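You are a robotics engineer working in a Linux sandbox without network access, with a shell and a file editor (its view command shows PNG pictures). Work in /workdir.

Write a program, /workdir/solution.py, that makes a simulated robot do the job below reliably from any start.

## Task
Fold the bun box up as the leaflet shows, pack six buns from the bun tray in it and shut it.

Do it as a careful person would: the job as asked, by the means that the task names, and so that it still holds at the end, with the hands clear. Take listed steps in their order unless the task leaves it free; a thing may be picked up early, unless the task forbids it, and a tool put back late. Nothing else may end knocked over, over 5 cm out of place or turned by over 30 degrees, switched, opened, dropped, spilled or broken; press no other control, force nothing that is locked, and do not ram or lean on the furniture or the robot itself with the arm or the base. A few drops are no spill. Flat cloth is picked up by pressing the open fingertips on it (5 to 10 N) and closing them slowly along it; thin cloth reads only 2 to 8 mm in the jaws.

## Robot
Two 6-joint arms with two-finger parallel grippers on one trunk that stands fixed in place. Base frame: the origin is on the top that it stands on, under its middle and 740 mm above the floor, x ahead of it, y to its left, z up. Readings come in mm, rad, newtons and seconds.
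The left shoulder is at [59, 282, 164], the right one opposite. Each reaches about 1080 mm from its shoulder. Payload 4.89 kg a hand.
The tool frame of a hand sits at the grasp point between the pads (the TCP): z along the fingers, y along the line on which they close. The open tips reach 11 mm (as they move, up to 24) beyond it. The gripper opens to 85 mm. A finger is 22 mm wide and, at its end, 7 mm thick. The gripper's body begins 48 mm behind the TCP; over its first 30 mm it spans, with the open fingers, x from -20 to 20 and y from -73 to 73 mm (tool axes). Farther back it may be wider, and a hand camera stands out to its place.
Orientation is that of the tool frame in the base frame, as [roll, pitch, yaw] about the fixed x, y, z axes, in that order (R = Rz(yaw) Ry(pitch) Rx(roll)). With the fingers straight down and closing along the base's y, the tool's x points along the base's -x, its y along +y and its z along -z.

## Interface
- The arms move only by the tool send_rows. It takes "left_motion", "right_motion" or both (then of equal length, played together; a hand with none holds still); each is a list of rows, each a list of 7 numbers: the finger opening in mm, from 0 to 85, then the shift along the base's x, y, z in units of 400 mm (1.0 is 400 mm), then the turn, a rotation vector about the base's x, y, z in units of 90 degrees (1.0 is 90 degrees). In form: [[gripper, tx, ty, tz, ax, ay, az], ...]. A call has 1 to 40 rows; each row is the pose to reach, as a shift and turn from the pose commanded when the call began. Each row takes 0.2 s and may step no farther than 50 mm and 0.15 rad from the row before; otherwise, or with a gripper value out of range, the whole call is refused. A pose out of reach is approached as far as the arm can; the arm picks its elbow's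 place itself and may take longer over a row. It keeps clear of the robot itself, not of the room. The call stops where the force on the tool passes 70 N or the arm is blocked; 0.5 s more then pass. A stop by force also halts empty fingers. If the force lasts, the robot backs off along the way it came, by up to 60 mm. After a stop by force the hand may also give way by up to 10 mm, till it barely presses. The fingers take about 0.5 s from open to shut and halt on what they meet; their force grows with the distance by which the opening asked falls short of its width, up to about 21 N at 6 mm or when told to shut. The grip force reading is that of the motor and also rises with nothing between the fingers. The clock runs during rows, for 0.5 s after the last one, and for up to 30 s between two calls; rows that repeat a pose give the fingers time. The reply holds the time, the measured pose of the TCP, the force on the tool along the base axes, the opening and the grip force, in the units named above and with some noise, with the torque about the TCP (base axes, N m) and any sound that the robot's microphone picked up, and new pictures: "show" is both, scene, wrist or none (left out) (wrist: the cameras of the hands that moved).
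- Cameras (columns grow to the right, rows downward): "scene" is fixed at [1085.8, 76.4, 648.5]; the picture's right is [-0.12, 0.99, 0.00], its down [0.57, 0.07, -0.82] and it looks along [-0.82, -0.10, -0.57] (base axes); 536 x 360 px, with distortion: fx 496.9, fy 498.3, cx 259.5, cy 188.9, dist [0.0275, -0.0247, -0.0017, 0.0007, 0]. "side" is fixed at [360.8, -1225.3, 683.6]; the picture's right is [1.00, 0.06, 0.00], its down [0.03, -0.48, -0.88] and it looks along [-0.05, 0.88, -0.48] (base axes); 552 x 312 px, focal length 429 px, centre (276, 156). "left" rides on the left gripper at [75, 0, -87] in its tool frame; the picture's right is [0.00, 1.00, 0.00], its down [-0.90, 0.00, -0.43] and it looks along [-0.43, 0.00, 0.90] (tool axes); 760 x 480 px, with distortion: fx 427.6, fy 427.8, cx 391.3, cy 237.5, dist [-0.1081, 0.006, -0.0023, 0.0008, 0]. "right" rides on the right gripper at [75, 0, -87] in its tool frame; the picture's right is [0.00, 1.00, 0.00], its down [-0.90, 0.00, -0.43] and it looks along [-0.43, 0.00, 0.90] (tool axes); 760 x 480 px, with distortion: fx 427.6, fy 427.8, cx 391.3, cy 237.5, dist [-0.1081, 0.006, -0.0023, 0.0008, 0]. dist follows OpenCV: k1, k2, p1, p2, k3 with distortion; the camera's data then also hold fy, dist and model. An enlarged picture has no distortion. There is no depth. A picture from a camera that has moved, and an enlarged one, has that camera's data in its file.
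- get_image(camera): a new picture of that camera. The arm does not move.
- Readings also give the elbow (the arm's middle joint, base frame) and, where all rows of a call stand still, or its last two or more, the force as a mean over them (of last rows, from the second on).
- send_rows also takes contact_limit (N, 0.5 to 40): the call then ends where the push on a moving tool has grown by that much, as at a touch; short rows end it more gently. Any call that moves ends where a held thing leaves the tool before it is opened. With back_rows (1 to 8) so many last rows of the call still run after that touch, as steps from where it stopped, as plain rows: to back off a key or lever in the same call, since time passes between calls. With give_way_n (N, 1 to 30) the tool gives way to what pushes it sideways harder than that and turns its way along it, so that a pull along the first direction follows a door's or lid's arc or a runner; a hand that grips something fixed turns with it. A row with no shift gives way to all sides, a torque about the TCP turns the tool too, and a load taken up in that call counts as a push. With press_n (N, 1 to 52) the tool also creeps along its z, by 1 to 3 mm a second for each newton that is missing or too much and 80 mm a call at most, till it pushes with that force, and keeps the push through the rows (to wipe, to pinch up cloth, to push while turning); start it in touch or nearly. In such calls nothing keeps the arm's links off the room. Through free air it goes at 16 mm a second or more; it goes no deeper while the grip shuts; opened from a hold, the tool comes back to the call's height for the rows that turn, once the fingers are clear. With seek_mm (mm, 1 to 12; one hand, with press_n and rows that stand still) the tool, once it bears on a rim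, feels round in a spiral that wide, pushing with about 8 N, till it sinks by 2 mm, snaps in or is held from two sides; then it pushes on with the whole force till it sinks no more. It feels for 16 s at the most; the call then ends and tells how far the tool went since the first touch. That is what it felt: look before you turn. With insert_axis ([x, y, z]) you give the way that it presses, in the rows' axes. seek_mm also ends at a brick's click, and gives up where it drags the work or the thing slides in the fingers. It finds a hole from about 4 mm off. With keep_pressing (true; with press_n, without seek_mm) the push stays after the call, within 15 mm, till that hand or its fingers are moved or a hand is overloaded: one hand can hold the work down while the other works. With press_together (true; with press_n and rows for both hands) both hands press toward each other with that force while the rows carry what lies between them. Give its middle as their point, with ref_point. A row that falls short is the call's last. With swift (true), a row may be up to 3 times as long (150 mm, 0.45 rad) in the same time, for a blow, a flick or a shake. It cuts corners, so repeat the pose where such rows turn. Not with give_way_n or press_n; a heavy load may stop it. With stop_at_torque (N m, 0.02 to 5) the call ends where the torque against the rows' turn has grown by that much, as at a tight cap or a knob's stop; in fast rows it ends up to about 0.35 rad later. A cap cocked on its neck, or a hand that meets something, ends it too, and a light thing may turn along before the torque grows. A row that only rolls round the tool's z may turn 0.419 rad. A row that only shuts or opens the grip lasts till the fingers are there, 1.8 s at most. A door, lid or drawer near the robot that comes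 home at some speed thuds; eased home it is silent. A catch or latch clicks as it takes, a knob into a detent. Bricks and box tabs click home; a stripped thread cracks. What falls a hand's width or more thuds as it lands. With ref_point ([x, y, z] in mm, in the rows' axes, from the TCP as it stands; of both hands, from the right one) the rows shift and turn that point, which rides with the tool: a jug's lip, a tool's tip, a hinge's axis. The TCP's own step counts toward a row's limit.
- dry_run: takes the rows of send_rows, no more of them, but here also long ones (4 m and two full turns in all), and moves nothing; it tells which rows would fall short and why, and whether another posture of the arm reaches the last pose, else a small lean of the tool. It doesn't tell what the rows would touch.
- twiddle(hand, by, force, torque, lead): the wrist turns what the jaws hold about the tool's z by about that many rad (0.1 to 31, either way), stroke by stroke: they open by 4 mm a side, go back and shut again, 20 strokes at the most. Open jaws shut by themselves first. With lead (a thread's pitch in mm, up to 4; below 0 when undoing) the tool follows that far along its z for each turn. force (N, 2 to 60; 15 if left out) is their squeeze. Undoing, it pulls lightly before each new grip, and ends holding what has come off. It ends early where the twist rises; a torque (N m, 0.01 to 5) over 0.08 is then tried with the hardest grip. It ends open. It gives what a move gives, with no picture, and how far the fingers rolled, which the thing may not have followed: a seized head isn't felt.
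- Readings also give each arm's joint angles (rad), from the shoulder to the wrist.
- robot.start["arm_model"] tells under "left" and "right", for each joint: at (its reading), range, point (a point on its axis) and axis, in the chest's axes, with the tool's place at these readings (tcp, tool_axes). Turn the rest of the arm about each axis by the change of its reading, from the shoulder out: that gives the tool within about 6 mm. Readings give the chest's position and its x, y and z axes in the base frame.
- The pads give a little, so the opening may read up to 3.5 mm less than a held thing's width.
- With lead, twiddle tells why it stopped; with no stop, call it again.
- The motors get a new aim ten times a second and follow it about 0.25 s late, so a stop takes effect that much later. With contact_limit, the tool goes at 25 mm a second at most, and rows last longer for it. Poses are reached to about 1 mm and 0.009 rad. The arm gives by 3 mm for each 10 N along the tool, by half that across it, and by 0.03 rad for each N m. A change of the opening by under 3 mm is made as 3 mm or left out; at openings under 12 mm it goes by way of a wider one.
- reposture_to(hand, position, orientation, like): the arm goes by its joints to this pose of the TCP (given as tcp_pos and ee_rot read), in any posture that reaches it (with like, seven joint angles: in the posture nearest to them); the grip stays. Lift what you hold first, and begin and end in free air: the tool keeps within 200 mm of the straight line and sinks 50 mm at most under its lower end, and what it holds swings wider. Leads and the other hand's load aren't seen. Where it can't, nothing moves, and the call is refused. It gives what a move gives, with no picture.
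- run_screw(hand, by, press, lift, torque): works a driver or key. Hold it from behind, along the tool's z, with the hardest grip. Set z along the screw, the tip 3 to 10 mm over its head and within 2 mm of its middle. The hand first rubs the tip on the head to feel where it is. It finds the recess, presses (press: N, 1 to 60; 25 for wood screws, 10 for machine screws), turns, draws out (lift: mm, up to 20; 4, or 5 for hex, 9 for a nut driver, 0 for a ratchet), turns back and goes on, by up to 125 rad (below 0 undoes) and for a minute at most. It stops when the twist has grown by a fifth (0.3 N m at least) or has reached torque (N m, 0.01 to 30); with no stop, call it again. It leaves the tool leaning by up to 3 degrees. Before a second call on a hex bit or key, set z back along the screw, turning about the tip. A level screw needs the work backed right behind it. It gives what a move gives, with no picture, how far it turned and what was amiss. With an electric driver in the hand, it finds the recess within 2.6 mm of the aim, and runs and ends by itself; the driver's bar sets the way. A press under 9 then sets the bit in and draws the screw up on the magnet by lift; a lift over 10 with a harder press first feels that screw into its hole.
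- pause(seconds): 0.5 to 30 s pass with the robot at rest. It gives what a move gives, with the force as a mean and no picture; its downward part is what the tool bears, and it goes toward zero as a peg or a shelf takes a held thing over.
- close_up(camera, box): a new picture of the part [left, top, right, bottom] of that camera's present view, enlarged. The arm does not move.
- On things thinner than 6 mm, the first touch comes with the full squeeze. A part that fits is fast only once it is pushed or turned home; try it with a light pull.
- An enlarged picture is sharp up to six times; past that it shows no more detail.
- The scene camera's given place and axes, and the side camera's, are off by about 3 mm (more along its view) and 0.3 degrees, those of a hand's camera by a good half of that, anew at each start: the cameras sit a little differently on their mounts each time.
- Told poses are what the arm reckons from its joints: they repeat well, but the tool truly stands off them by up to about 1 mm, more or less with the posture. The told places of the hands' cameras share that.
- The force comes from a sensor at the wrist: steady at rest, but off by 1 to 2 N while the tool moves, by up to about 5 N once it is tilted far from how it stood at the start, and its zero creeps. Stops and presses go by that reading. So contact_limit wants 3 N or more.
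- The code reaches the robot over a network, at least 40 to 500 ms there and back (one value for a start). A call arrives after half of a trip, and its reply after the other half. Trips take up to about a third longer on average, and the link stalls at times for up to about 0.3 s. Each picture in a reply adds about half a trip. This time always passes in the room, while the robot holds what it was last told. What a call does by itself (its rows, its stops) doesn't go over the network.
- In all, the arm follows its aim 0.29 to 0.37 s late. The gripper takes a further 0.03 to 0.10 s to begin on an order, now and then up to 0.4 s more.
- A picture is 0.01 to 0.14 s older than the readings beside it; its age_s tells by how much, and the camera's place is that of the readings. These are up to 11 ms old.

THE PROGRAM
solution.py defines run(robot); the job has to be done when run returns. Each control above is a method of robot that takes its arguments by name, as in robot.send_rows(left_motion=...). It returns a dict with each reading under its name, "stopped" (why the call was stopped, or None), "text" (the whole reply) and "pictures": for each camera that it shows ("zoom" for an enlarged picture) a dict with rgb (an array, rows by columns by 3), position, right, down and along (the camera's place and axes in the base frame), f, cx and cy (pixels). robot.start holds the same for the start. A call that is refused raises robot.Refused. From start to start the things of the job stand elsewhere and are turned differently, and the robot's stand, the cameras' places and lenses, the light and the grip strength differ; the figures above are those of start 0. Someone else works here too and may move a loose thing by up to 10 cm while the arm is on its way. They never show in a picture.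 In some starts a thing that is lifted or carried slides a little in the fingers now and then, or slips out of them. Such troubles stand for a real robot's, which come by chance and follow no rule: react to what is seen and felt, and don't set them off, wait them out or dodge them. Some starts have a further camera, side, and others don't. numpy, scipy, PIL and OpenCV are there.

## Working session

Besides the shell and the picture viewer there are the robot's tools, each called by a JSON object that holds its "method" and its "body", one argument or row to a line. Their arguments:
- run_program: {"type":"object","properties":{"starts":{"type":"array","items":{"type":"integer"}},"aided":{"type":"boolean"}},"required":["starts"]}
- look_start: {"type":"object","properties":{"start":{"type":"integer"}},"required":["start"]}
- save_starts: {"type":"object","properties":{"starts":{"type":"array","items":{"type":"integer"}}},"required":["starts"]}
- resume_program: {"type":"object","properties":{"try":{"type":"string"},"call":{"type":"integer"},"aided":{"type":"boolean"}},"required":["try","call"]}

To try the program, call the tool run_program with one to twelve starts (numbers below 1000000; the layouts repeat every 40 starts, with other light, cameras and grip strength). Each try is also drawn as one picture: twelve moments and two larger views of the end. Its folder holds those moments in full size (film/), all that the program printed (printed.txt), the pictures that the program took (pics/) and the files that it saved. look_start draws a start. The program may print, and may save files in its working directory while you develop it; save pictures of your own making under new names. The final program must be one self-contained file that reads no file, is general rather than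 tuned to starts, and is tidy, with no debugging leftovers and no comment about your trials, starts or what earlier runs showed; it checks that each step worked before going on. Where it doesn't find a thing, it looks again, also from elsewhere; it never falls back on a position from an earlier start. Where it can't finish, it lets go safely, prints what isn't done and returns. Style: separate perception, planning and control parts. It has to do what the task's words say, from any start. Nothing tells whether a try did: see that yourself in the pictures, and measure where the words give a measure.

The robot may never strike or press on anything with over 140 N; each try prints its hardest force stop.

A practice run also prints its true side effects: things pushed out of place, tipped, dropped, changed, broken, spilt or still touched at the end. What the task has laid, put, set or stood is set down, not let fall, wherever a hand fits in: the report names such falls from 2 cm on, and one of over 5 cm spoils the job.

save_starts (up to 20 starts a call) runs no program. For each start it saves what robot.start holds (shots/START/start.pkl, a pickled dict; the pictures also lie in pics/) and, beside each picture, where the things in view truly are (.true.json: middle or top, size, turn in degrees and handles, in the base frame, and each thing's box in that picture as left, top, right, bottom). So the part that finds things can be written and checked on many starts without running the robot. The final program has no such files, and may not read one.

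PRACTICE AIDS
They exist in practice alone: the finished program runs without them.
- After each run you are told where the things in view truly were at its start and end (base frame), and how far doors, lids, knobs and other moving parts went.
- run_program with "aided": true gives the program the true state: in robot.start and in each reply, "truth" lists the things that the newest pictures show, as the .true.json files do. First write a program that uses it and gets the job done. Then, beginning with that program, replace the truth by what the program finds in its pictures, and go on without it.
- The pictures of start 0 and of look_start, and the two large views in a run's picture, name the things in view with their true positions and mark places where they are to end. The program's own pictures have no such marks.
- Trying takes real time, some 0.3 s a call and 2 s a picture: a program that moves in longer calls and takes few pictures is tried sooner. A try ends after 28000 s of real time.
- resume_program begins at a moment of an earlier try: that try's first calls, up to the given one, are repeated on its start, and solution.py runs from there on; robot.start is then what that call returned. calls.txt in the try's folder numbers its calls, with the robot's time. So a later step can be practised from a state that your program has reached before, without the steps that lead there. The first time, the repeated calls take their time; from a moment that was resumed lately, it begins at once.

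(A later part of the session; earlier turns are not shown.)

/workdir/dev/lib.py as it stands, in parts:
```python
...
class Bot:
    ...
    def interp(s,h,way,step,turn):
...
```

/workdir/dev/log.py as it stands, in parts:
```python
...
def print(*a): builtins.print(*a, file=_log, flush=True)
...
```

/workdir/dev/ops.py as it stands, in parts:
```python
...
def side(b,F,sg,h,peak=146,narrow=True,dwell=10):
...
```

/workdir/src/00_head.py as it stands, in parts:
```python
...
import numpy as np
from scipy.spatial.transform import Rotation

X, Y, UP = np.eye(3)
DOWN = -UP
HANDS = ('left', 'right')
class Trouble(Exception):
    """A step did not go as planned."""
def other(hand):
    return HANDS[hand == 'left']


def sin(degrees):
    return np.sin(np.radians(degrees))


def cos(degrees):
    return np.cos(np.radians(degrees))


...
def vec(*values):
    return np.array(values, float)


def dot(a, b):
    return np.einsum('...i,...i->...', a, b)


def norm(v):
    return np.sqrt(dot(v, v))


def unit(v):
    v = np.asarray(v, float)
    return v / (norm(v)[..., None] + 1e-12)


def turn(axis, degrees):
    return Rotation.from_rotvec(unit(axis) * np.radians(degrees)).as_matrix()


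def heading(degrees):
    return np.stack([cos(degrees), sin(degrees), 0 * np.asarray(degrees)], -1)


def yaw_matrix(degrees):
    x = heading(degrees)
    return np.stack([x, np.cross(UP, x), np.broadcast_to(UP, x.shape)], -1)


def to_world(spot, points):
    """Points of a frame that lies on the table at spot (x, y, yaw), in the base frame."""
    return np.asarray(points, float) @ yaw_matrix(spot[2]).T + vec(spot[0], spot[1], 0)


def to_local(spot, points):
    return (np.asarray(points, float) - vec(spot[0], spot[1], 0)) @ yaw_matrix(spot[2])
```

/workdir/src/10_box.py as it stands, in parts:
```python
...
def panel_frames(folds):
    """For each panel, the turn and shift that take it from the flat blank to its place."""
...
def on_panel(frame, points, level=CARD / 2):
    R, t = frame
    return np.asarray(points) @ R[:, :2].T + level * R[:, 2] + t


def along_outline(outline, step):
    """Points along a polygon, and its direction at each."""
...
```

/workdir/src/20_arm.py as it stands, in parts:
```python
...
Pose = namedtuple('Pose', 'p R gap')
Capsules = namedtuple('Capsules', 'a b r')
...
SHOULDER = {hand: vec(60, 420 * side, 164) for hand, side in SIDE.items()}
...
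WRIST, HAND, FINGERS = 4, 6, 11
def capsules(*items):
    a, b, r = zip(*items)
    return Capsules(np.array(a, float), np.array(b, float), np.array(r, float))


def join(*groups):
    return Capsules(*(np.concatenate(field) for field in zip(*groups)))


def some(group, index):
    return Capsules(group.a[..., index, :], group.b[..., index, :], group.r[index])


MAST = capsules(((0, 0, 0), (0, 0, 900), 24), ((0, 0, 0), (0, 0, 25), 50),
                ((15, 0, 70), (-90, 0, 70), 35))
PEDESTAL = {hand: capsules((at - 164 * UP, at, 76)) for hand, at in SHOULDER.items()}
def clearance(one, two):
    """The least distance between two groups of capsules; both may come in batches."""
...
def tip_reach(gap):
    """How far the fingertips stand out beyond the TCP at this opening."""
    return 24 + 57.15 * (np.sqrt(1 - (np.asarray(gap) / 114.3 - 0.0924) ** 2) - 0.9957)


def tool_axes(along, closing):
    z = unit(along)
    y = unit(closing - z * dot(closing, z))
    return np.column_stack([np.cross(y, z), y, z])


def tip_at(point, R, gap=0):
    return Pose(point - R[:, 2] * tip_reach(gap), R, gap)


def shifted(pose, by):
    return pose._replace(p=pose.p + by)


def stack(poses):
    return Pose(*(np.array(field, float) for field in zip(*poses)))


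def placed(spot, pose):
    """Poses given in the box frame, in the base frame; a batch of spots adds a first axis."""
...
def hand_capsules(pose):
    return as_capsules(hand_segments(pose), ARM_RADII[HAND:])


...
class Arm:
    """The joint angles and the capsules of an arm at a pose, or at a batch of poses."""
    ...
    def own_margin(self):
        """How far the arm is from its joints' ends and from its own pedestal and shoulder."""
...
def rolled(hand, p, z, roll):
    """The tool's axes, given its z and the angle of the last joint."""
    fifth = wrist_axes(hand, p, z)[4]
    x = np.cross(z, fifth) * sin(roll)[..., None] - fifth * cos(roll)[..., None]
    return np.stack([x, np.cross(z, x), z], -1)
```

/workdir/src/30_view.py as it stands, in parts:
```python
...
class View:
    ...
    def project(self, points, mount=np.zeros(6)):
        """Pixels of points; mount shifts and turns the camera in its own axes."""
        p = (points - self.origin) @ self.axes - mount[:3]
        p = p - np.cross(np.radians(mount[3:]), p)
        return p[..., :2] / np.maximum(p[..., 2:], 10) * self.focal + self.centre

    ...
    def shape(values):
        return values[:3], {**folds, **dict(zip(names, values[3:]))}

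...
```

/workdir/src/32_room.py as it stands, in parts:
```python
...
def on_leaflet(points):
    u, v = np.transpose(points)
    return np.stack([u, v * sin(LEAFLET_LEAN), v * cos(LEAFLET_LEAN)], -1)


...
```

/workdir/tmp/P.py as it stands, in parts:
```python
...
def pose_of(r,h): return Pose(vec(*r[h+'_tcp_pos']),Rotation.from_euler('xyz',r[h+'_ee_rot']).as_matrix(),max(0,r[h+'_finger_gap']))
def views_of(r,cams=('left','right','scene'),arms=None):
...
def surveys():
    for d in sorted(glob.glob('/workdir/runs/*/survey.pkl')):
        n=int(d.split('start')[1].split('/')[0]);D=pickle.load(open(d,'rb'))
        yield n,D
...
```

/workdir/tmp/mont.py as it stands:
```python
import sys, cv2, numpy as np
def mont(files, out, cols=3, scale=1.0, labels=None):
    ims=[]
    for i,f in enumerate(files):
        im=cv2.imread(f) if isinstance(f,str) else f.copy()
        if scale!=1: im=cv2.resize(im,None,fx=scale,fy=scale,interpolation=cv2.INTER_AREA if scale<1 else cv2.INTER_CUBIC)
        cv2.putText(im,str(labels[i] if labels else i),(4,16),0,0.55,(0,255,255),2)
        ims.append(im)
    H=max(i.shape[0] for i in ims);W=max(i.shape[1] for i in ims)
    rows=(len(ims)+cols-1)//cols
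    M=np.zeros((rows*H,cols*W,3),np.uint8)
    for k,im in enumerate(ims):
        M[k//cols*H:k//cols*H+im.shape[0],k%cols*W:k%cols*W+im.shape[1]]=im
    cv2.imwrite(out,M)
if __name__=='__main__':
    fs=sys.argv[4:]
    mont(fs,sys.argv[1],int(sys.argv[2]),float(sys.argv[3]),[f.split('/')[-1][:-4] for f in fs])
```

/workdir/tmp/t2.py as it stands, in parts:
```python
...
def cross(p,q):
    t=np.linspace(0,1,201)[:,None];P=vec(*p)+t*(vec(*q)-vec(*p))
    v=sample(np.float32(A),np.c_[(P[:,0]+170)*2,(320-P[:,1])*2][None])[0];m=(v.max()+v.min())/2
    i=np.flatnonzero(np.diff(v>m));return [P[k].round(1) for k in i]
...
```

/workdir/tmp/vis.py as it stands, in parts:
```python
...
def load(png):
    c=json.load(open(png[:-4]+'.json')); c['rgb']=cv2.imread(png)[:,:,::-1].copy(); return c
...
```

```bash
cd /workdir && cut -c1-200 runs/040*/log.txt | head -50
```

```text
   T scene ([381.0, -89.0, 2.0], 86.0, 0) {'lid flap': 53.3, 'lid': 45.5, 'wall top': 84.6, 'inner wall': 94.6, 'front wall': 89.5, 'left lid wing': 92.9, 'right lid wing': 92.4, 'left side': 90.1}
[589|21] down r p[462.  -94.1 104.9] err [ 0.4  0.5 -0. ] 0.1deg F[-1.1, 0.5, 0.6] O[0.1, 0.2, 0.8] gap 85.1/0.1  
   T  ([397.0, -90.0, 2.0], 86.0, 0) {'lid flap': 53.3, 'lid': 66.5, 'left lid wing': 92.9, 'right lid wing': 92.4}
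   T scene ([397.0, -90.0, 2.0], 86.0, 0) {'lid flap': 53.3, 'wall top': 84.6, 'inner wall': 94.6, 'front wall': 89.5, 'lid': 66.5, 'left lid wing': 92.9, 'left side': 90.1, 'right side': 90.2}
[595|29] back l p[278.1 -82.3  64.9] err [-0.2 -0.6 -0.2] 0.5deg F[1.9, 0.1, -0.4] O[-0.8, 0.7, 0.6] gap 0.0/27.0  
[597|31]  l p[295.9 -83.5  64.7] err [-0.3 -0.5 -0.4] 0.2deg F[1.8, 0.0, -0.3] O[-0.8, 0.2, 0.4] gap 0.0/27.0  
[598|33] stop l p[304.9 -83.7  65.4] err [-0.3 -0.1  0.3] 0.2deg F[1.7, 0.4, -0.2] O[-0.5, 0.2, 0.5] gap 0.0/27.6  
   T  ([397.0, -90.0, 2.0], 86.0, 0) {'lid flap': 53.3, 'lid': 66.5, 'left lid wing': 92.9}
[600|36] B -105 88 85 r p[459.8 -93.6  98.1] err [ 0.5  0.8 -0.4] 0.1deg F[0.0, 0.5, 1.0] O[1.9, 0.3, -0.1] gap 85.1/0.1  
   T  ([397.0, -90.0, 2.0], 86.0, 0) {'lid flap': 53.3, 'lid': 70.0, 'left lid wing': 92.9}
[603|40] B -88 82 85 r p[442.7 -92.8  92.2] err [ 0.3  0.4 -0.3] 0.1deg F[0.4, -0.3, 0.7] O[1.6, 0.3, 0.0] gap 85.1/0.1  
   T  ([396.0, -90.0, 2.0], 86.0, 0) {'lid flap': 53.2, 'lid': 69.8, 'left lid wing': 92.9}
[606|44] B -78 79 85 r p[433.  -91.8  89.2] err [ 0.6  0.7 -0.3] 0.1deg F[1.2, -0.5, 0.9] O[0.1, 0.6, -0.1] gap 85.1/0.2  
   T  ([396.0, -90.0, 2.0], 86.0, 0) {'lid flap': 63.5, 'lid': 70.2, 'left lid wing': 92.9}
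[608|48] B -68 77 85 r p[423.5 -91.2  88. ] err [1.1 0.6 0.5] 0.1deg F[3.0, -0.1, 1.2] O[-1.1, 0.3, -0.3] gap 85.1/0.2  
   T  ([396.0, -90.0, 2.0], 86.0, 0) {'lid flap': 81.7, 'lid': 69.2, 'left lid wing': 92.9}
[610|52] B -57 74 85 r p[411.9 -90.4  83.8] err [ 0.4  0.6 -0.7] 0.2deg F[3.5, 0.7, 1.0] O[-2.1, 0.4, -0.3] gap 85.1/0.1  
   T  ([396.0, -90.0, 2.0], 86.0, 0) {'lid': 69.6, 'lid flap': 104.6, 'left lid wing': 92.9}
[612|55] B -58 71 85 r p[412.6 -90.7  82.1] err [0.1 0.4 0.6] 0.3deg F[3.2, -0.5, 4.2] O[-1.4, 0.6, -0.2] gap 85.7/0.5  
   T  ([396.0, -90.0, 2.0], 86.0, 0) {'lid': 70.1, 'lid flap': 104.7, 'left lid wing': 92.9}
[613|58] B -61 68 85 r p[415.2 -90.8  79.5] err [-0.3  0.5  1. ] 0.7deg F[0.2, 0.6, 5.2] O[1.7, 0.3, -0.2] gap 85.7/0.9  
   T  ([396.0, -90.0, 2.0], 86.0, 0) {'lid': 71.3, 'lid flap': 103.7, 'left lid wing': 92.9}
[615|61] B -64 65 85 r p[417.9 -90.8  76.1] err [-0.5  0.7  0.6] 1.0deg F[-2.7, -0.1, 5.4] O[1.7, 0.3, -0.3] gap 85.7/0.1  
   T  ([398.0, -90.0, 2.0], 86.0, 0) {'lid': 75.1, 'lid flap': 102.8, 'left lid wing': 92.9}
[617|64] B -68 63 85 r p[421.5 -90.9  74.4] err [-0.9  0.9  0.9] 1.1deg F[-3.5, 0.2, 6.1] O[1.8, 0.4, 0.1] gap 85.7/0.6  
   T  ([401.0, -90.0, 2.0], 86.0, 0) {'lid': 77.1, 'lid flap': 102.2, 'left lid wing': 92.9}
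[619|67] B -80 62 85 r p[433.3 -91.9  73.3] err [-1.1  0.7  0.8] 1.1deg F[-3.1, 0.1, 6.3] O[1.8, 0.2, 0.0] gap 85.7/0.7  
   T  ([412.0, -91.0, 2.0], 86.0, 0) {'lid': 78.2, 'lid flap': 100.2, 'left lid wing': 92.9}
[621|72] B -100 60 85 r p[454.4 -93.9  69.9] err [ 0.   0.1 -0.6] 0.1deg F[-0.7, -0.2, 0.0] O[1.6, 0.3, -0.2] gap 85.1/0.1  
   T  ([428.0, -92.0, 2.0], 86.0, 0) {'lid': 87.7, 'lid flap': 90.8, 'left lid wing': 92.9, 'back wall': 87.3}
[623|75] B -115 56 85 r p[470.  -94.6  65.9] err [ 0.7  0.5 -0.6] 0.1deg F[0.2, 0.3, 0.2] O[1.9, 0.0, -0.1] gap 85.1/0.3  
   T  ([434.0, -92.0, 2.0], 86.0, 0) {'lid flap': 88.0, 'lid': 91.6, 'back wall': 87.5, 'left lid wing': 92.8}
[625|78] B -115 52 85 r p[470.1 -94.6  62.4] err [ 0.8  0.5 -0.1] 0.1deg F[0.8, 0.1, 1.7] O[1.9, 0.3, 0.0] gap 85.1/0.3  
   T  ([434.0, -92.0, 2.0], 86.0, 0) {'lid flap': 85.2, 'lid': 94.5, 'back wall': 87.7, 'left lid wing': 92.4}
   T  ([433.0, -92.0, 2.0], 86.0, 0) {'lid': 94.6, 'left lid wing': 92.4, 'back wall': 87.7}
[639|94]  r p[469.6 -94.8  73.5] err [ 0.3  0.3 -1. ] 0.1deg F[-0.2, 0.3, -0.9] O[1.7, 0.3, -0.1] gap 85.1/0.0  
   T  ([433.0, -92.0, 2.0], 86.0, 0) {'lid': 94.6, 'back wall': 87.7, 'left lid wing': 92.4}
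[641|96]  l p[290.6 -83.2  65.4] err [ 0.3 -0.7  0.3] 0.2deg F[2.2, 0.0, -0.1] O[-0.4, 0.2, -0.9] gap 0.0/27.6  
   T  ([433.0, -92.0, 2.0], 86.0, 0) {'lid': 94.6, 'back wall': 87.7}
[643|99] lift r p[469.6 -94.7 229.3] err [ 0.3  0.4 -0.7] 0.1deg F[0.3, 0.3, -0.6] O[2.5, 0.1, -0.3] gap 85.1/0.0  
   T  ([433.0, -92.0, 2.0], 86.0, 0) {'back wall': 87.7, 'lid': 94.6, 'lid flap': 85.1}
   T  ([433.0, -92.0, 2.0], 86.0, 0) {'back wall': 87.7, 'lid': 94.6, 'lid flap': 85.1}
   T right ([433.0, -92.0, 2.0], 86.0, 0) {'back wall': 87.7, 'left back ear': 89.5, 'lid': 94.6, 'left lid wing': 92.4, 'right lid wing': 92.0, 'left side': 90.0, 'right side': 90.1, 'wall top': 84.6
```

```bash
cd /workdir && cat > src/40_room.py <<'E'
# ---------------------------------------------------------------- planning: the room

TABLE_DEPTH = 890
ARMS_APART = 8


def grown(group, by):
    return group._replace(r=group.r + by)


def lying(spot, group):
    return Capsules(to_world(spot, group.a), to_world(spot, group.b), group.r)


def rectangle_distance(spot, points, middle, half):
    beyond = abs(to_local(spot, points)[..., :2] - middle) - half
    return norm(np.maximum(beyond, 0)) + np.minimum(beyond.max(-1), 0)


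def box_capsules(folds):
    """The edges and diagonals of the panels that stand off the table, in the box frame."""
    items = [((0, 0, -50), (0, 0, -50), 0)]
    for name, frame in panel_frames(folds).items():
        corners = on_panel(frame, PANELS[name].outline)
        if corners[:, 2].max() > 8 and name != 'rim':
            items += [(corners[i - 1], corners[i], 2) for i in range(len(corners))]
            items += [(corners[i], corners[i + 2], 2) for i in range(2)]
    return capsules(*items)


def box_points(*shapes):
    """Points along the box's edges in each of these shapes, in the box frame."""
    points = np.vstack([on_panel(frame, np.vstack([along_outline(PANELS[name].outline, 35)[0],
                                                   PANELS[name].outline]))
                        for folds in shapes for name, frame in panel_frames(folds).items()])
    return points[np.unique(np.round(points / (12, 12, 45) + (0, 0, 0.4)), axis=0,
                            return_index=True)[1]]


class Room:
    """What the arms and the box have to keep clear of. A margin below 0 is too close."""

    def __init__(self, edge, leaflet, tray, buns):
        self.edge, self.leaflet, self.tray, self.buns = edge, leaflet, tray, buns
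        across = LEAFLET_HALF_WIDTH - 10
        self.board = lying(leaflet, capsules(*[(*on_leaflet([(-across, v), (across, v)]), 42)
                                               for v in np.linspace(20, LEAFLET_LENGTH - 15, 6)]))

    def inside(self, points):
        """How far points lie in from the table's front edge."""
        return to_local(self.edge, points)[..., 1]

    def low_things(self, but=None):
        rim = vec(*(TRAY_HALF - 4), 6) * [(1, 1, 1), (1, -1, 1), (-1, -1, 1), (-1, 1, 1)]
        rim = lying(self.tray, capsules(*[(rim[i - 1], rim[i], 11) for i in range(4)]))
        buns = [(bun + 10 * UP, bun + 10 * UP, BUN_RADIUS + 3)
                for bun in self.buns if bun is not but]
        return join(rim, capsules(*buns)) if buns else rim

    def arm_margin(self, arm, things=None):
        """`things` are what the hand may not touch; the tray and its buns if left out."""
        body = arm.body
        depth = np.maximum(self.inside(body.a), self.inside(body.b)) + body.r
        height = (np.minimum(body.a[..., 2], body.b[..., 2]) - body.r)[..., WRIST:FINGERS]
        fixed = join(grown(MAST, 10), grown(PEDESTAL[other(arm.hand)], 20), self.board)
        return np.minimum.reduce([
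            arm.own_margin() - 6, TABLE_DEPTH - 15 - depth.max(-1), height.min(-1),
            clearance(body, fixed),
            clearance(some(body, slice(HAND, None)), things or self.low_things())])

    def box_margin(self, spots, points):
        """The margin of the box's points at each of the spots. Flat card slides under the robot."""
        at = dot(yaw_matrix(spots[:, 2])[:, None], points[:, None]) + (spots * (1, 1, 0))[:, None]
        margins = [rectangle_distance(self.tray, at, 0, TRAY_HALF) - 8,
                   rectangle_distance(self.leaflet, at, (0, 100), (LEAFLET_HALF_WIDTH, 100)) - 25,
                   TABLE_DEPTH - 20 - self.inside(at)]
        raised = at[:, points[:, 2] > 5]
        if raised.size:
            high = raised[..., 2]
            margins += [norm(raised[..., :2]) - 60,
                        norm(raised[..., :2] - (-60, 0)) - np.where(high > 30, 70, 0)]
            margins += [norm(raised[..., :2] - base[:2]) - np.where(high > 90, 215, 88)
                        for base in SHOULDER.values()]
        return np.min([margin.min(1) for margin in margins], 0)

    def support(self, spots, points):
        """How far the outermost of these points of the box frame lies inside the table's edge."""
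        at = dot(yaw_matrix(spots[:, 2])[:, None], np.asarray(points, float)[..., None, :])
        return self.inside(at + (spots * (1, 1, 0))[:, None]).min(-1)
E
cat > src/42_ways.py <<'E'
# ---------------------------------------------------------------- planning: the ways of the hands
# Each class below is one way for a hand to do one step, in the box frame. Its `poses` mark out
# the room that the hand needs; the first of them hovers over the start.

HOVER = 175
STANDING = {'wall': 91, 'ear': 86, 'wing': 92, 'flap': 54}


def hover(pose, height=HOVER):
    return pose._replace(p=vec(*pose.p[:2], max(height, pose.p[2])))


def leaning(toward, degrees):
    """The way that the fingers point when the hand leans toward a side."""
    return DOWN * cos(degrees) - toward * sin(degrees)


class Way:
    poses = None
    cost = 0
    bears = np.zeros((1, 3))  # points that need the table under them
    line = None  # a point on the line along which the hand pushes, and the line's normal
    touch = None  # where the fingertip comes down, and the card's edge beside it


class Swing(Way):
    """A shut fingertip bears on the free edge of a flat panel and swings it round its crease."""

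    def __init__(self, name, radius, peak, offset, closing, lean):
        self.out, self.radius, self.peak = PANELS[name].out, radius, peak
        along = np.cross(UP, self.out)
        self.crease = self.out * PANELS[name].hinge + offset + 1.3 * UP
        self.R = tool_axes(leaning(along, lean), turn(UP, closing) @ along)
        deep, wide = (11, 7) if closing % 180 == 0 else (7, 11)
        self.corner = (self.R[:, 2] * tip_reach(0) - self.out * deep
                       + np.sign(lean) * wide * leaning(along, lean - 90))
        edge = self.crease + self.out * radius
        self.start = self.bearing(edge + 8 * self.out + 4 * UP)
        self.poses = stack([hover(self.start), self.start, self.at(60, radius),
                            self.at(peak, radius), hover(self.at(100, radius + 12))])
        self.cost = 3 * abs(lean) + 25 * (closing % 180 > 0)
        self.bears, self.line = self.crease[None], (self.crease, along)
        self.touch = (edge + (8 + deep) * self.out, edge)

    def bearing(self, point):
        """The pose with the fingertip's leading lower corner at a point."""
        return Pose(point - self.corner, self.R, 0)

    def at(self, angle, radius):
        return self.bearing(self.crease + radius * (self.out * cos(angle) + UP * sin(angle))
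                            + 1.3 * (self.out * sin(angle) - UP * cos(angle)))


class FrontSwing(Swing):
    """The front wall is swung up and its top rolled over; the jaws then pinch the inner wall in."""

    def __init__(self, offset, closing):
        super().__init__('front', 105.5, 90, offset, closing, 0)
        self.cost, self.x = 0, offset[0]
        self.poses = stack([hover(self.start), self.start, self.at(50, 105), self.at(90, 105),
                            self.rolled_over(80), self.jaws(-82, -29, 57), self.jaws(-77, -50, 4),
                            hover(self.jaws(-77, -50, 4))])

    def jaws(self, outer, inner, height, gap=None):
        """The pose with the pads at these two places along y."""
        wide = inner - outer
        return Pose(vec(self.x, (outer + inner) / 2, height + tip_reach(wide)), self.R,
                    wide if gap is None else gap)

    def raised(self, angle):
        return shifted(self.at(angle, 105.5 - angle / 45), 2.5 * Y)

    def rolled_over(self, angle, gap=0):
        radius = 52 - angle / 22.5
        inner = -78.5 + radius * sin(angle) - 1.5 * cos(angle)
        return self.jaws(inner - gap, inner, 52.5 + radius * cos(angle) + 1.5 * sin(angle))


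class BackSwing(Swing):
    """A fingertip in the flap's crease swings the lid and the back wall up as one."""

    def __init__(self, offset, closing):
        super().__init__('back', 190, 106, offset, closing, 0)
        self.start = self.bearing(self.crease + 226 * Y + 4 * UP)
        self.poses = stack([hover(self.start), self.start, self.at(0, 188), self.at(45, 187),
                            self.at(80, 186), self.at(106, 185), hover(self.at(50, 215), 260)])
        self.bears = np.array([self.crease, self.crease - 100 * Y])
        self.line, self.touch = None, (self.crease + 208 * Y, self.crease + 190 * Y)

    def at(self, angle, radius):
        back = turn(X, -np.interp(angle, (10, 45), (0, 20)))
        corner = super().at(angle, radius).p + self.corner
        return Pose(corner - back @ self.corner, back @ self.R, 0)


class EarPush(Way):
    """The side of a shut fingertip turns an ear in, low down and past its place."""

    BEHIND, PEAK, CLEAR = -62, 144, 68

    def __init__(self, sx, sy, flip):
        self.crease, self.out, self.inward = vec(99 * sx, 71 * sy, 9), sy * Y, -sx * X
        self.flip = flip
        self.poses = stack([hover(self.at(self.BEHIND))]
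                           + [self.at(angle) for angle in (self.BEHIND, -20, 0, 20, 40, 60, 90, 144)]
                           + [hover(self.at(self.CLEAR))])

    def behind(self, angle):
        return self.out * sin(angle) - self.inward * cos(angle)

    def at(self, angle):
        normal = self.behind(angle)
        z = unit(DOWN - 0.1 * normal)
        R = tool_axes(z, np.cross(z, self.flip * self.behind(np.clip(angle, -20, 90))))
        beside = CARD / 2 + 11 * abs(normal @ R[:, 0]) + 7 * abs(normal @ R[:, 1])
        return tip_at(self.crease + 38 * self.behind(angle + 90) + beside * normal, R)


class LidPush(Way):
    """The open jaws straddle the lid: the rear finger lays it over, the front one tucks the flap."""

    def __init__(self, flip):
        self.R = tool_axes(DOWN, flip * Y)
        self.start = shifted(self.behind(42, 51, 122), 28 * Y)
        self.poses = stack([hover(self.start, 265), self.start, self.behind(90, 112, 125),
                            self.behind(90, 160, 120), self.before(-57, 74), self.before(-150, 55),
                            hover(self.before(-100, 55))])
        self.bears = np.array([(x, y, 0) for x in (-90, 90) for y in (-90, 65)])

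    def behind(self, wall, lid, radius):
        """The rear finger on the lid's outside; both angles are from the table."""
        tip = (vec(0, 74, 1.5) + 50.5 * vec(0, cos(wall), sin(wall))
               + radius * vec(0, cos(lid), sin(lid)) + 1.5 * vec(0, sin(lid), -cos(lid)))
        return tip_at(tip - 42.5 * Y, self.R, 85)

    def before(self, y, z):
        """The front finger's inner tip at this place."""
        return tip_at(vec(0, y + 42.5, z), self.R, 85)


class Hold(Way):
    """The shut fingertips press a flat panel down on the table."""

    def __init__(self, point, toward, lean, closing):
        self.point = vec(*point, CARD)
        self.down = tip_at(self.point, tool_axes(leaning(heading(toward), lean),
                                                 heading(toward + closing)))
        self.above = shifted(self.down, (8 + 11 * sin(lean)) * UP)
        self.poses = stack([hover(self.down, 125), self.down])
        self.cost, self.bears = abs(lean - 15), self.point[None]


class Pinch(Way):
    """The jaws pinch a standing wall."""

    def __init__(self, point, across, lean, height=28):
        R = tool_axes(leaning(np.cross(UP, across), lean), across)
        self.down = tip_at(vec(*point, height), R)._replace(gap=36)
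        self.poses = stack([hover(self.down, 125), self.down])
        self.cost = 2 * abs(lean)


class Backstop(Way):
    """The side of a shut fingertip stands behind the back wall."""

    def __init__(self, flip, back, lean):
        self.R = turn(X, -back) @ tool_axes(leaning(X, lean), flip * Y)
        self.poses = stack([hover(self.at(80), 150), self.at(45), self.at(-25)])
        self.cost = abs(lean) + back - 30

    def at(self, behind):
        return tip_at(vec(0, 82.5 + behind, 42), self.R)


class Step:
    """The ways to work and to hold for one step, and which of them go together."""

    def __init__(self, name, works, holds, before, after, between=()):
        self.name, self.works, self.after = name, works, {**before, **after}
        self.points = box_points(before, self.after, *({**before, **shape} for shape in between))
        walls = join(box_capsules(before), box_capsules(self.after))
        self.holds = [hold for hold in holds if not isinstance(hold, Hold)
                      or clearance(hand_capsules(hold.poses), walls).min() > 6]
        self.holding = stack([hold.poses for hold in self.holds])
        holding = hand_capsules(self.holding)
        self.pairs = []
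        for work in works:
            apart = [clearance(holding, hand_capsules(Pose(*pose))).min(1)
                     for pose in zip(*work.poses)]
            fits = np.min(apart, 0) > ARMS_APART
            if work.line:
                point, normal = work.line
                fits &= [abs((hold.point - point) @ normal) <= 31 for hold in self.holds]
            self.pairs.append(np.flatnonzero(fits))


def holds_at(xs, ys):
    return [Hold(point, toward, lean, closing) for point in itertools.product(xs, ys)
            for toward in range(0, 360, 45) for lean in (12, 24, 36)
            for closing in range(0, 360, 90)]


def swings(name, radius, peak, offsets):
    return [Swing(name, radius, peak, offset, closing, lean) for offset in offsets
            for closing in (0, 180) for lean in (0, -18, 18)]


def front_pinches(height=28):
    return [Pinch((x, -70.5), flip * Y, lean, height)
            for x in (0, -45, 45) for flip in (1, -1) for lean in (0, -25, 25)]


def make_step(name, folds):
    """The step that folds this panel when the box has these folds."""
    words = name.split()
    sx, kind = SIDES.get(words[0]), words[-1]
    if kind == 'wall':
        ears = {f'{words[0]} {end} ear': -33 for end in ENDS}
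        return Step(name, swings(name, 51.5, 160, [y * Y for y in (0, -35, 35)]),
                    holds_at((-55 * sx, -30 * sx), (-30, 0, 30)), folds,
                    {name: STANDING[kind], **ears}, [{name: 10}, {name: 50}])
    if kind == 'ear':
        return Step(name, [EarPush(sx, ENDS[words[1]], flip) for flip in (1, -1)],
                    holds_at((-50 * sx, 0, 50 * sx), (-40, 30, 100)), folds, {name: STANDING[kind]})
    if kind == 'front':
        return Step(name, [FrontSwing(x * X, closing) for x in (0, -15, 15) for closing in (90, 270)],
                    holds_at((-30, 0, 30), (25, 35)), folds,
                    {'front': 90, 'rim': 85, 'inner': 95}, [{name: 5}, {name: 50}])
    if kind == 'wing':
        return Step(name, swings(name, 43.5, 155, [y * Y for y in (205, 220)]),
                    holds_at((-50 * sx, -25 * sx), (180, 200, 220)), folds,
                    {name: STANDING[kind]}, [{name: 10}])
    if kind == 'flap':
        return Step(name, swings(name, 42.5, 106, [x * X for x in (0, -35, 35)]),
                    holds_at((-30, 0, 30), (160, 175)), folds, {name: STANDING[kind]}, [{name: 10}])
    if kind == 'back':
        return Step(name, [BackSwing(x * X, closing) for x in (0, -30, 30) for closing in (0, 180)],
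                    front_pinches(), folds, {'back': 42, 'lid': 10}, [{name: 5}, {name: 25}])
    return Step(name, [LidPush(flip) for flip in (1, -1)],
                [Backstop(flip, back, lean) for flip in (1, -1) for back in (30, 42)
                 for lean in (0, -25, 25)], folds, {'back': 89, 'lid': 90, 'flap': 88})
E
cat > src/44_plan.py <<'E'
# ---------------------------------------------------------------- planning: where the box goes

Choice = namedtuple('Choice', 'cost step index hand work hold')
Carry = namedtuple('Carry', 'hand grip path')

STEADY = [(0, -10, 0), (0, 50, 0)]  # the box's weight bears between these points


def tight(margin):
    """The cost of a narrow margin."""
    return 4 * np.maximum(20 - margin, 0)


def rows_of(pose, index):
    return Pose(*(field[index] for field in pose))


def arm_rows(arm, index):
    return Capsules(arm.body.a[index], arm.body.b[index], arm.body.r)


def each_placed(spots, pose):
    """Like placed, but with poses of their own for each spot."""
    M = yaw_matrix(spots[:, 2])[:, None]
    return Pose(dot(M, pose.p[..., None, :]) + (spots * (1, 1, 0))[:, None], M @ pose.R, pose.gap)


def work_margin(room, spots, hand, work):
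    """The margin of one arm that goes one way, with the box at each of the spots."""
    margin = room.support(spots, work.bears) - 12
    if work.touch:
        finger, edge = (room.support(spots, [point]) for point in work.touch)
        margin = np.minimum(margin, 4 * np.maximum(finger - 4, -8 - np.maximum(finger, edge)))
    for part in (slice(2), slice(2, None)):
        open_ = np.flatnonzero(margin > 0)
        if len(open_):
            arm = Arm(hand, placed(spots[open_], rows_of(work.poses, part)))
            margin[open_] = np.minimum(margin[open_], room.arm_margin(arm).min(1))
    return margin


def choose(room, step, spots, costs, spare, random, tries=2500):
    """The cheapest way to do a step with the box at one of the spots, or None."""
    place = room.box_margin(spots, step.points)
    usable = np.flatnonzero(place > spare - 5)
    best = None
    for hand in HANDS if len(usable) else ():
        options = []
        for w, work in enumerate(step.works):
            margin = work_margin(room, spots[usable], hand, work)
            options += [(s, w, m) for s, m in zip(usable, margin) if m > spare and len(step.pairs[w])]
        if not options:
            continue
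        s, w, margin = (np.array(column) for column in zip(*options))
        each = max(1, tries // len(options))
        o, h = np.transpose([(i, k) for i in range(len(options))
                             for k in random.permutation(step.pairs[w[i]])[:each]])
        holder = Arm(other(hand), each_placed(spots[s[o]], rows_of(step.holding, h)))
        bears = np.array([hold.bears[0] for hold in step.holds])[h, None]
        held = np.minimum(room.arm_margin(holder).min(1), room.support(spots[s[o]], bears) - 25)
        keep = np.flatnonzero(held > spare)
        if not len(keep):
            continue
        o, h, margin = o[keep], h[keep], np.minimum(margin[o[keep]], held[keep])
        worker = Arm(hand, each_placed(spots[s], stack([step.works[k].poses for k in w])))
        holding = arm_rows(holder, keep)
        for i, j in [(0, 0)] + [(i, -1) for i in range(worker.roll.shape[1])]:
            open_ = np.flatnonzero(margin > spare)
            apart = clearance(arm_rows(worker, (o[open_], i)),
                              Capsules(holding.a[open_, j], holding.b[open_, j], holding.r))
            margin[open_] = np.minimum(margin[open_], apart - ARMS_APART)
        for k in np.flatnonzero(margin > spare):
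            work, hold, spot = step.works[w[o[k]]], step.holds[h[k]], s[o[k]]
            cost = costs[spot] + work.cost + hold.cost + tight(min(margin[k], place[spot] + 10))
            if not best or cost < best.cost:
                best = Choice(cost, step, spot, hand, work, hold)
    return best


class Moves:
    """The spots that the box can be slid to from where it lies, and the way to each."""

    CELL = vec(25, 25, 5)

    def __init__(self, room, spot, folds, grips):
        turns = range(-36, 36) if grips else [0]
        cells = np.array(list(itertools.product(range(-18, 19), range(-18, 19), turns)))
        spots = spot + cells * self.CELL
        home = ~cells.any(1)
        margin = room.support(spots, STEADY) - 40
        margin[norm(spots[:, :2]) > 700] = -99
        points = box_points(folds)
        for part in np.array_split(np.flatnonzero(margin > -20), 20):
            margin[part] = np.minimum(margin[part], room.box_margin(spots[part], points))
        keep = (margin > min(0, margin[home][0] - 1)) | home
        cells, self.spots, margin = cells[keep], spots[keep], margin[keep]
        self.home = np.flatnonzero(home[keep])[0]
        self.links = self.link(cells)
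        near = np.isfinite(self.spread(margin * 0 + 99)[0])
        self.options = []
        for hand, grip in grips or [(None, None)]:
            free = np.where(near, np.maximum(margin, 1), -1)
            if grip:
                if room.arm_margin(Arm(hand, placed(spot, grip.poses))).min() < 0:
                    continue
                arm = Arm(hand, placed(self.spots[near], grip.down))
                free[near] = np.minimum(free[near], room.arm_margin(arm))
            cost, before = self.spread(free)
            self.options.append((cost + (grip.cost if grip else 0), before, hand, grip))
        self.costs = np.min([option[0] for option in self.options] or [margin + np.inf], 0)

    def link(self, cells):
        """The pairs of neighbouring cells, and how far they lie apart."""
        cells = cells - cells.min(0) + 1
        number = np.full(cells.max(0) + 2, -1)
        number[tuple(cells.T)] = np.arange(len(cells))
        links = []
        for way in itertools.product((-1, 0, 1), repeat=3):
            ahead = number[tuple((cells + way).T)]
            there = np.flatnonzero(ahead >= 0)
            links.append((there, ahead[there], 0 * there + norm(self.CELL * way * (1, 1, 3))))
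        return [np.concatenate(column) for column in zip(*links)]

    def spread(self, margin):
        one, two, length = self.links
        free = margin[two] > 0
        weights = length[free] * (1 + tight(margin[two[free]]) / 40)
        graph = csr_matrix((weights, (one[free], two[free])), (len(margin),) * 2)
        return dijkstra(graph, indices=self.home, return_predecessors=True)

    def carry(self, index):
        _, before, hand, grip = min(self.options, key=lambda option: option[0][index])
        path = [index]
        while path[-1] != self.home:
            path.append(before[path[-1]])
        return Carry(hand, grip, self.spots[path[::-1]])


def grips_of(folds):
    """The ways to take the box by a standing wall, with the hand for each."""
    if folds.get('inner'):
        ways = [Pinch((0, -70.5), flip * Y, 0) for flip in (1, -1)]
    else:
        ways = []
    ways += [Pinch((98.5 * sx, 0), flip * X, 0) for side, sx in SIDES.items()
             if folds.get(f'{side} wall') for flip in (1, -1)]
    return list(itertools.product(HANDS, ways))


def plan_step(room, spot, folds, steps, random):
    """One of the steps and the way to do it; with a carry, if the box has to be moved first."""
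    here = [choose(room, step, spot[None], [0], 0, random) for step in steps]
    here = min(filter(None, here), key=lambda choice: choice.cost, default=None)
    if here and here.cost < 120:
        return here, None
    moves = Moves(room, spot, folds, grips_of(folds))
    order = np.argsort(moves.costs)[:np.isfinite(moves.costs).sum()]
    order = order[random.random(len(order)) < 250 / np.arange(1, len(order) + 1) ** 0.8]
    costs = 100 + moves.costs[order] / 4
    best, index = here, None
    for part in np.array_split(np.arange(len(order)), 1 + len(order) // 150):
        if not len(part) or best and best.cost < costs[part[0]] + 40:
            break
        for step in steps:
            choice = choose(room, step, moves.spots[order[part]], costs[part], 5, random)
            if choice and (not best or choice.cost < best.cost):
                best, index = choice, order[part[choice.index]]
    if not best:
        raise Trouble(f'no room to fold the {steps[0].name}')
    return best, None if index is None else moves.carry(index)
E
sed -i 's/^from scipy.spatial.transform import Rotation/from scipy.sparse import csr_matrix\nfrom scipy.sparse.csgraph import dijkstra\nfrom scipy.spatial.transform import Rotation/' src/00_head.py
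cat > tmp/p1.py <<'E'
from P import *
W=pickle.load(open('/workdir/tmp/worlds.pkl','rb'))
STAGES=[['left wall','right wall'],[f'{s} {e} ear' for s in SIDES for e in ENDS],['front'],['left wing','right wing','flap'],['back'],['lid']]
cache={}
def step_of(n,f):
    k=(n,tuple(sorted(f.items())))
    if k not in cache: cache[k]=make_step(n,f)
    return cache[k]
def short(n): return ''.join(w[0] for w in n.split())+(n[-3] if 'wing' in n else n[1] if ' ' not in n else '')
for i in map(int,sys.argv[1:]):
    w=W[i];room=Room(w['edge'],w['leaflet'],w['tray'],list(to_world(w['tray'],TRAY_PLACES)));spot=w['box'];folds={};rnd=np.random.default_rng(0);t=time.time();out=[]
    try:
        for st in STAGES:
            todo=list(st)
            while todo:
                c,m=plan_step(room,spot,folds,[step_of(n,folds) for n in todo],rnd)
                if m: spot=m.path[-1];out.append(f"->{(m.hand or 'd')[0]}{spot.round().astype(int)}")
                lean=np.degrees(np.arccos(-c.work.poses.R[1][2,2]))
                out.append(f"{short(c.step.name)}:{c.hand[0]}{c.cost:.0f}{'t' if lean>10 else ''}")
                folds=c.step.after;todo.remove(c.step.name)
    except Trouble as e: out.append('FAIL '+str(e))
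    print(i,w['box'].astype(int),' '.join(out),f'{time.time()-t:.0f}s',flush=True)
E
timeout 550 python3 tmp/p1.py 6 0 1
```

```text
6 [335 -95  91] lw:r3 rw:l3 lfe:l3 rfe:l3 rbe:l3 ->l[385 -70 101] lbe:r120 fr:l9 fl:r31 rwi:l53 lwi:r62t ba:r14 FAIL no room to fold the lid 27s
0 [ 188 -233   13] FAIL no room to fold the left wall 1s
1 [  35 -210   32] FAIL no room to fold the left wall 1s
```

```bash
cd /workdir && cat > tmp/p2.py <<'E'
exec(open('/workdir/tmp/p1.py').read().split('for i in map')[0])
F={}
for st in STAGES:
    for n in st:
        s=step_of(n,F);print(n,len(s.works),len(s.holds),[len(p) for p in s.pairs][:9],len(s.points));F=s.after
for i in(0,1):
    w=W[i];room=Room(w['edge'],w['leaflet'],w['tray'],list(to_world(w['tray'],TRAY_PLACES)));spot=w['box']
    m=Moves(room,spot,{},[]);S=m.spots[np.isfinite(m.costs)];print(i,len(m.spots),len(S),S.min(0),S.max(0))
    for n in STAGES[0]:
        s=step_of(n,{});pl=room.box_margin(S,s.points)>0
        print(n,pl.sum(),{h:int(np.any([work_margin(room,S[pl],h,k)>0 for k in s.works],0).sum()) for h in HANDS})
E
python3 tmp/p2.py
```

```text
left wall 18 567 [103, 152, 152, 315, 348, 348, 15, 31, 57] 229
right wall 18 385 [32, 63, 63, 133, 166, 166, 4, 20, 9] 219
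left front ear 2 613 [331, 246] 162
left back ear 2 542 [145, 104] 164
right front ear 2 519 [271, 192] 166
right back ear 2 452 [103, 66] 168
front 6 335 [15, 15, 9, 8, 8, 9] 216
left wing 12 560 [68, 155, 118, 301, 339, 326, 42, 118, 68] 159
right wing 12 431 [25, 54, 79, 172, 197, 210, 14, 26, 57] 158
flap 18 499 [31, 78, 78, 241, 255, 255, 3, 10, 27] 159
back 6 18 [18, 18, 18, 18, 18, 18] 258
lid 2 12 [0, 0] 181
0 231 231 [-262. -683.   13.] [263. -83.  13.]
left wall 159 {'left': 0, 'right': 14}
right wall 146 {'left': 0, 'right': 62}
1 279 279 [-415. -660.   32.] [ 185. -160.   32.]
left wall 224 {'left': 0, 'right': 0}
right wall 179 {'left': 0, 'right': 15}
```

```bash
cd /workdir && cat > tmp/p3.py <<'E'
from P import *
from mont import mont
W=pickle.load(open('/workdir/tmp/worlds.pkl','rb'))
tiles=[]
for i in map(int,sys.argv[1:]):
  w=W[i];room=Room(w['edge'],w['leaflet'],w['tray'],list(to_world(w['tray'],TRAY_PLACES)))
  for h in HANDS:
   for z in(26,175):
    x,y=np.meshgrid(np.arange(-400,700,10.),np.arange(550,-650,-10.));p=np.dstack([x,y,0*x+z]).reshape(-1,3);Z=np.tile(DOWN,(len(p),1))
    best=None
    for roll in(-90,0,90):
        a=Arm(h,Pose(p,rolled(h,p,Z,np.full(len(p),roll)),np.zeros(len(p))));b=a.body
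        M=np.array([a.own_margin()-6,TABLE_DEPTH-15-(np.maximum(room.inside(b.a),room.inside(b.b))+b.r).max(-1),clearance(b,grown(MAST,10)),clearance(b,room.board),clearance(some(b,slice(HAND,None)),room.low_things())])
        best=M if best is None else np.where(M.min(0)>best.min(0),M,best)
    col=np.array([(90,90,90),(255,0,0),(0,0,255),(0,200,200),(0,120,255)],np.uint8)[best.argmin(0)];col[best.min(0)>0]=(255,255,255)
    im=cv2.resize(col.reshape(x.shape+(3,)),None,fx=4,fy=4,interpolation=cv2.INTER_NEAREST)
    px=lambda q:np.int32((q[:,:2]*[1,-1]+[400,550])*.4)
    for P_ in PANELS.values(): cv2.polylines(im,[px(to_world(w['box'],np.c_[P_.outline,0*P_.outline[:,0]]))],True,(0,160,0))
    cv2.polylines(im,[px(to_world(w['edge'],[[-2000,0,0],[2000,0,0]]))],False,(0,0,0),2)
    cv2.polylines(im,[px(to_world(w['leaflet'],[[-215,0,0],[215,0,0]]))],False,(0,0,0),2)
    tiles.append(im)
mont(tiles,'/workdir/tmp/a.png',4,1)
E
python3 tmp/p3.py 0 1
```

```text
(no output)
```

View /workdir/tmp/a.png

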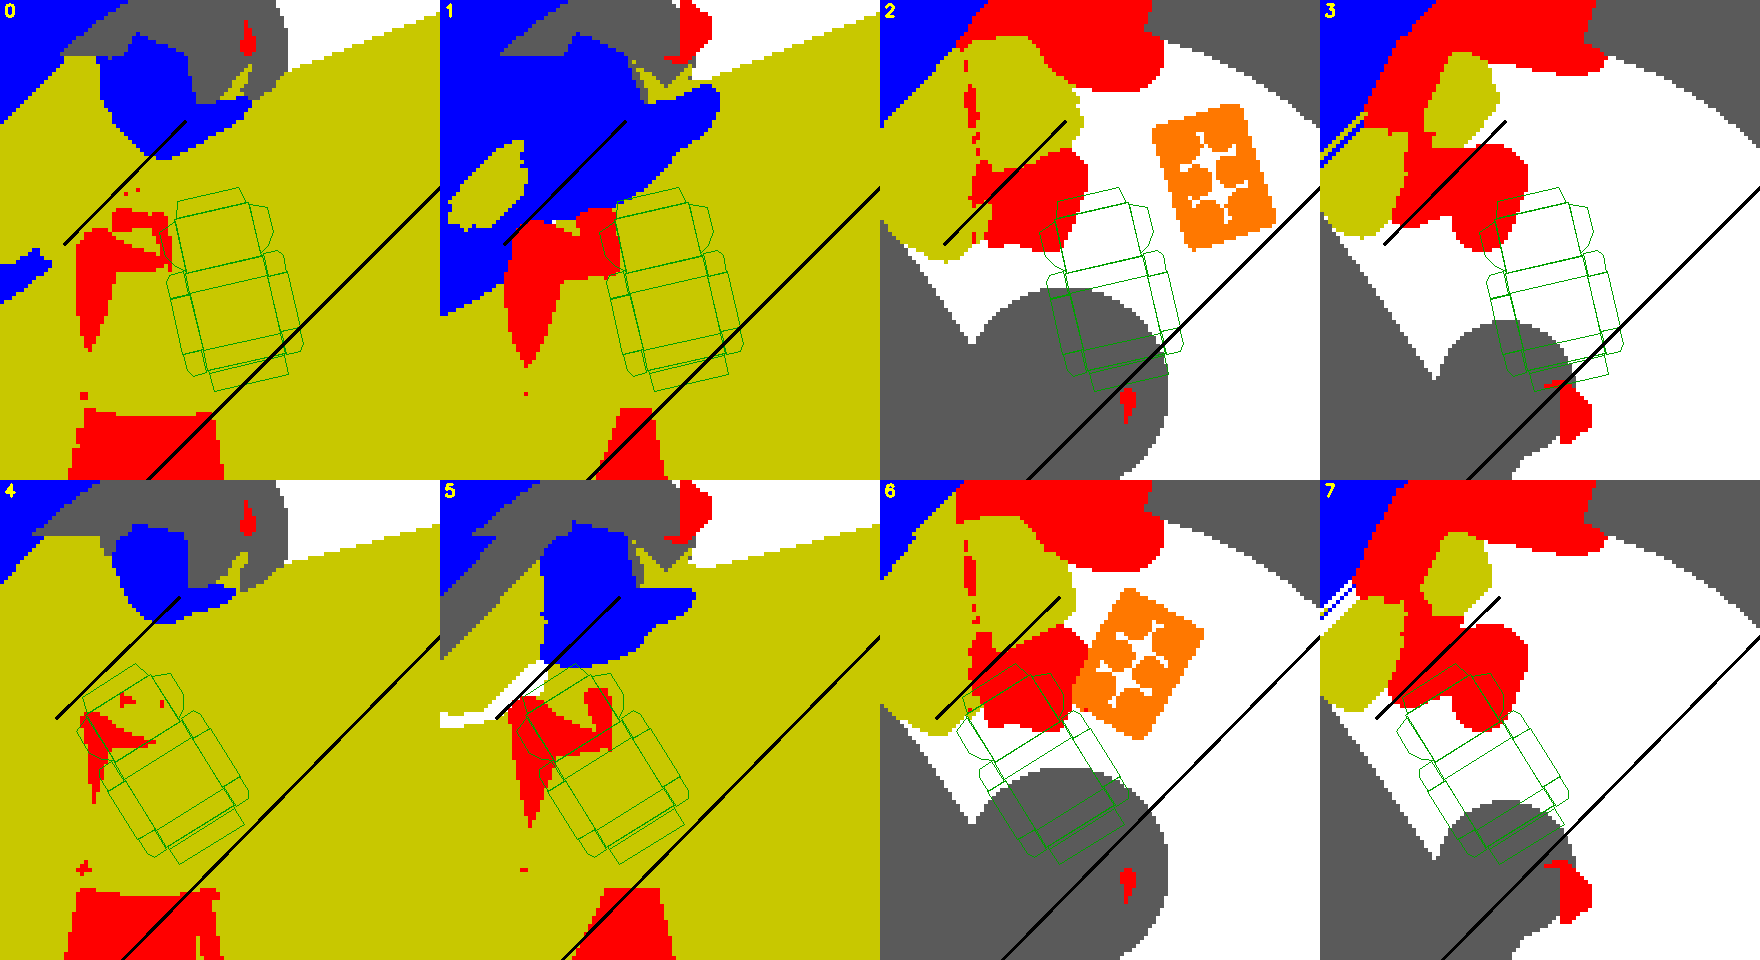

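```bash
cd /workdir && grep -n -i "block\|stopped" runs/031*/log.txt | cut -c1-420 | head -5; cat runs/031*/printed.txt | tail -5; python3 - <<'E'
import pickle
s=pickle.load(open('shots/0/start.pkl','rb'))
for j in s['arm_model']['left']['joints'] if 'joints' in s['arm_model']['left'] else s['arm_model']['left']: print(j)
E
cat > tmp/p4.py <<'E'
from P import *
from mont import mont
W=pickle.load(open('/workdir/tmp/worlds.pkl','rb'))
tiles=[]
for n,D in surveys():
    if n not in (40,41,44): continue
    lf=W[n%40]['leaflet']
    for v in views_of(D[2],('left','right'))+views_of(D[3],('side',),D[2]):
        im=v.rgb[:,:,::-1].copy()
        q=to_world(lf,on_leaflet([(-215,0),(215,0),(215,310),(-215,310)]));cv2.polylines(im,[np.int32(v.project(q))],True,(0,255,0),1)
        b=Arm('left',pose_of(D[2],'left')).body
        for p in(b.a[0],b.b[0]):
            cv2.circle(im,tuple(np.int32(v.project(p))),int(v.focal[0]*66/((p-v.origin)@v.axes[:,2])),(0,0,255),1)
        tiles.append(im[:320,200:] if v.name!='side' else im)
mont(tiles,'/workdir/tmp/a.png',3,1)
E
python3 tmp/p4.py
```

```text
15:[549|141] set l p[ 336.8 -147.2   31.5] err [ 0.1 -0.3  0.1] 0.2deg F[0.1, 0.2, 2.2] O[0.2, 0.8, -0.4] gap 49.2/0.6 stopped in row 2 (left hand): the held thing left the tool; the commanded pose is now the  hardest press of base, trunk or arm so far: 36 N
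           ~~~~~~~~~~~~^^
Refused: show must be both, scene, wrist or none
at
range
point
axis
slides
tcp
tool_axes
```

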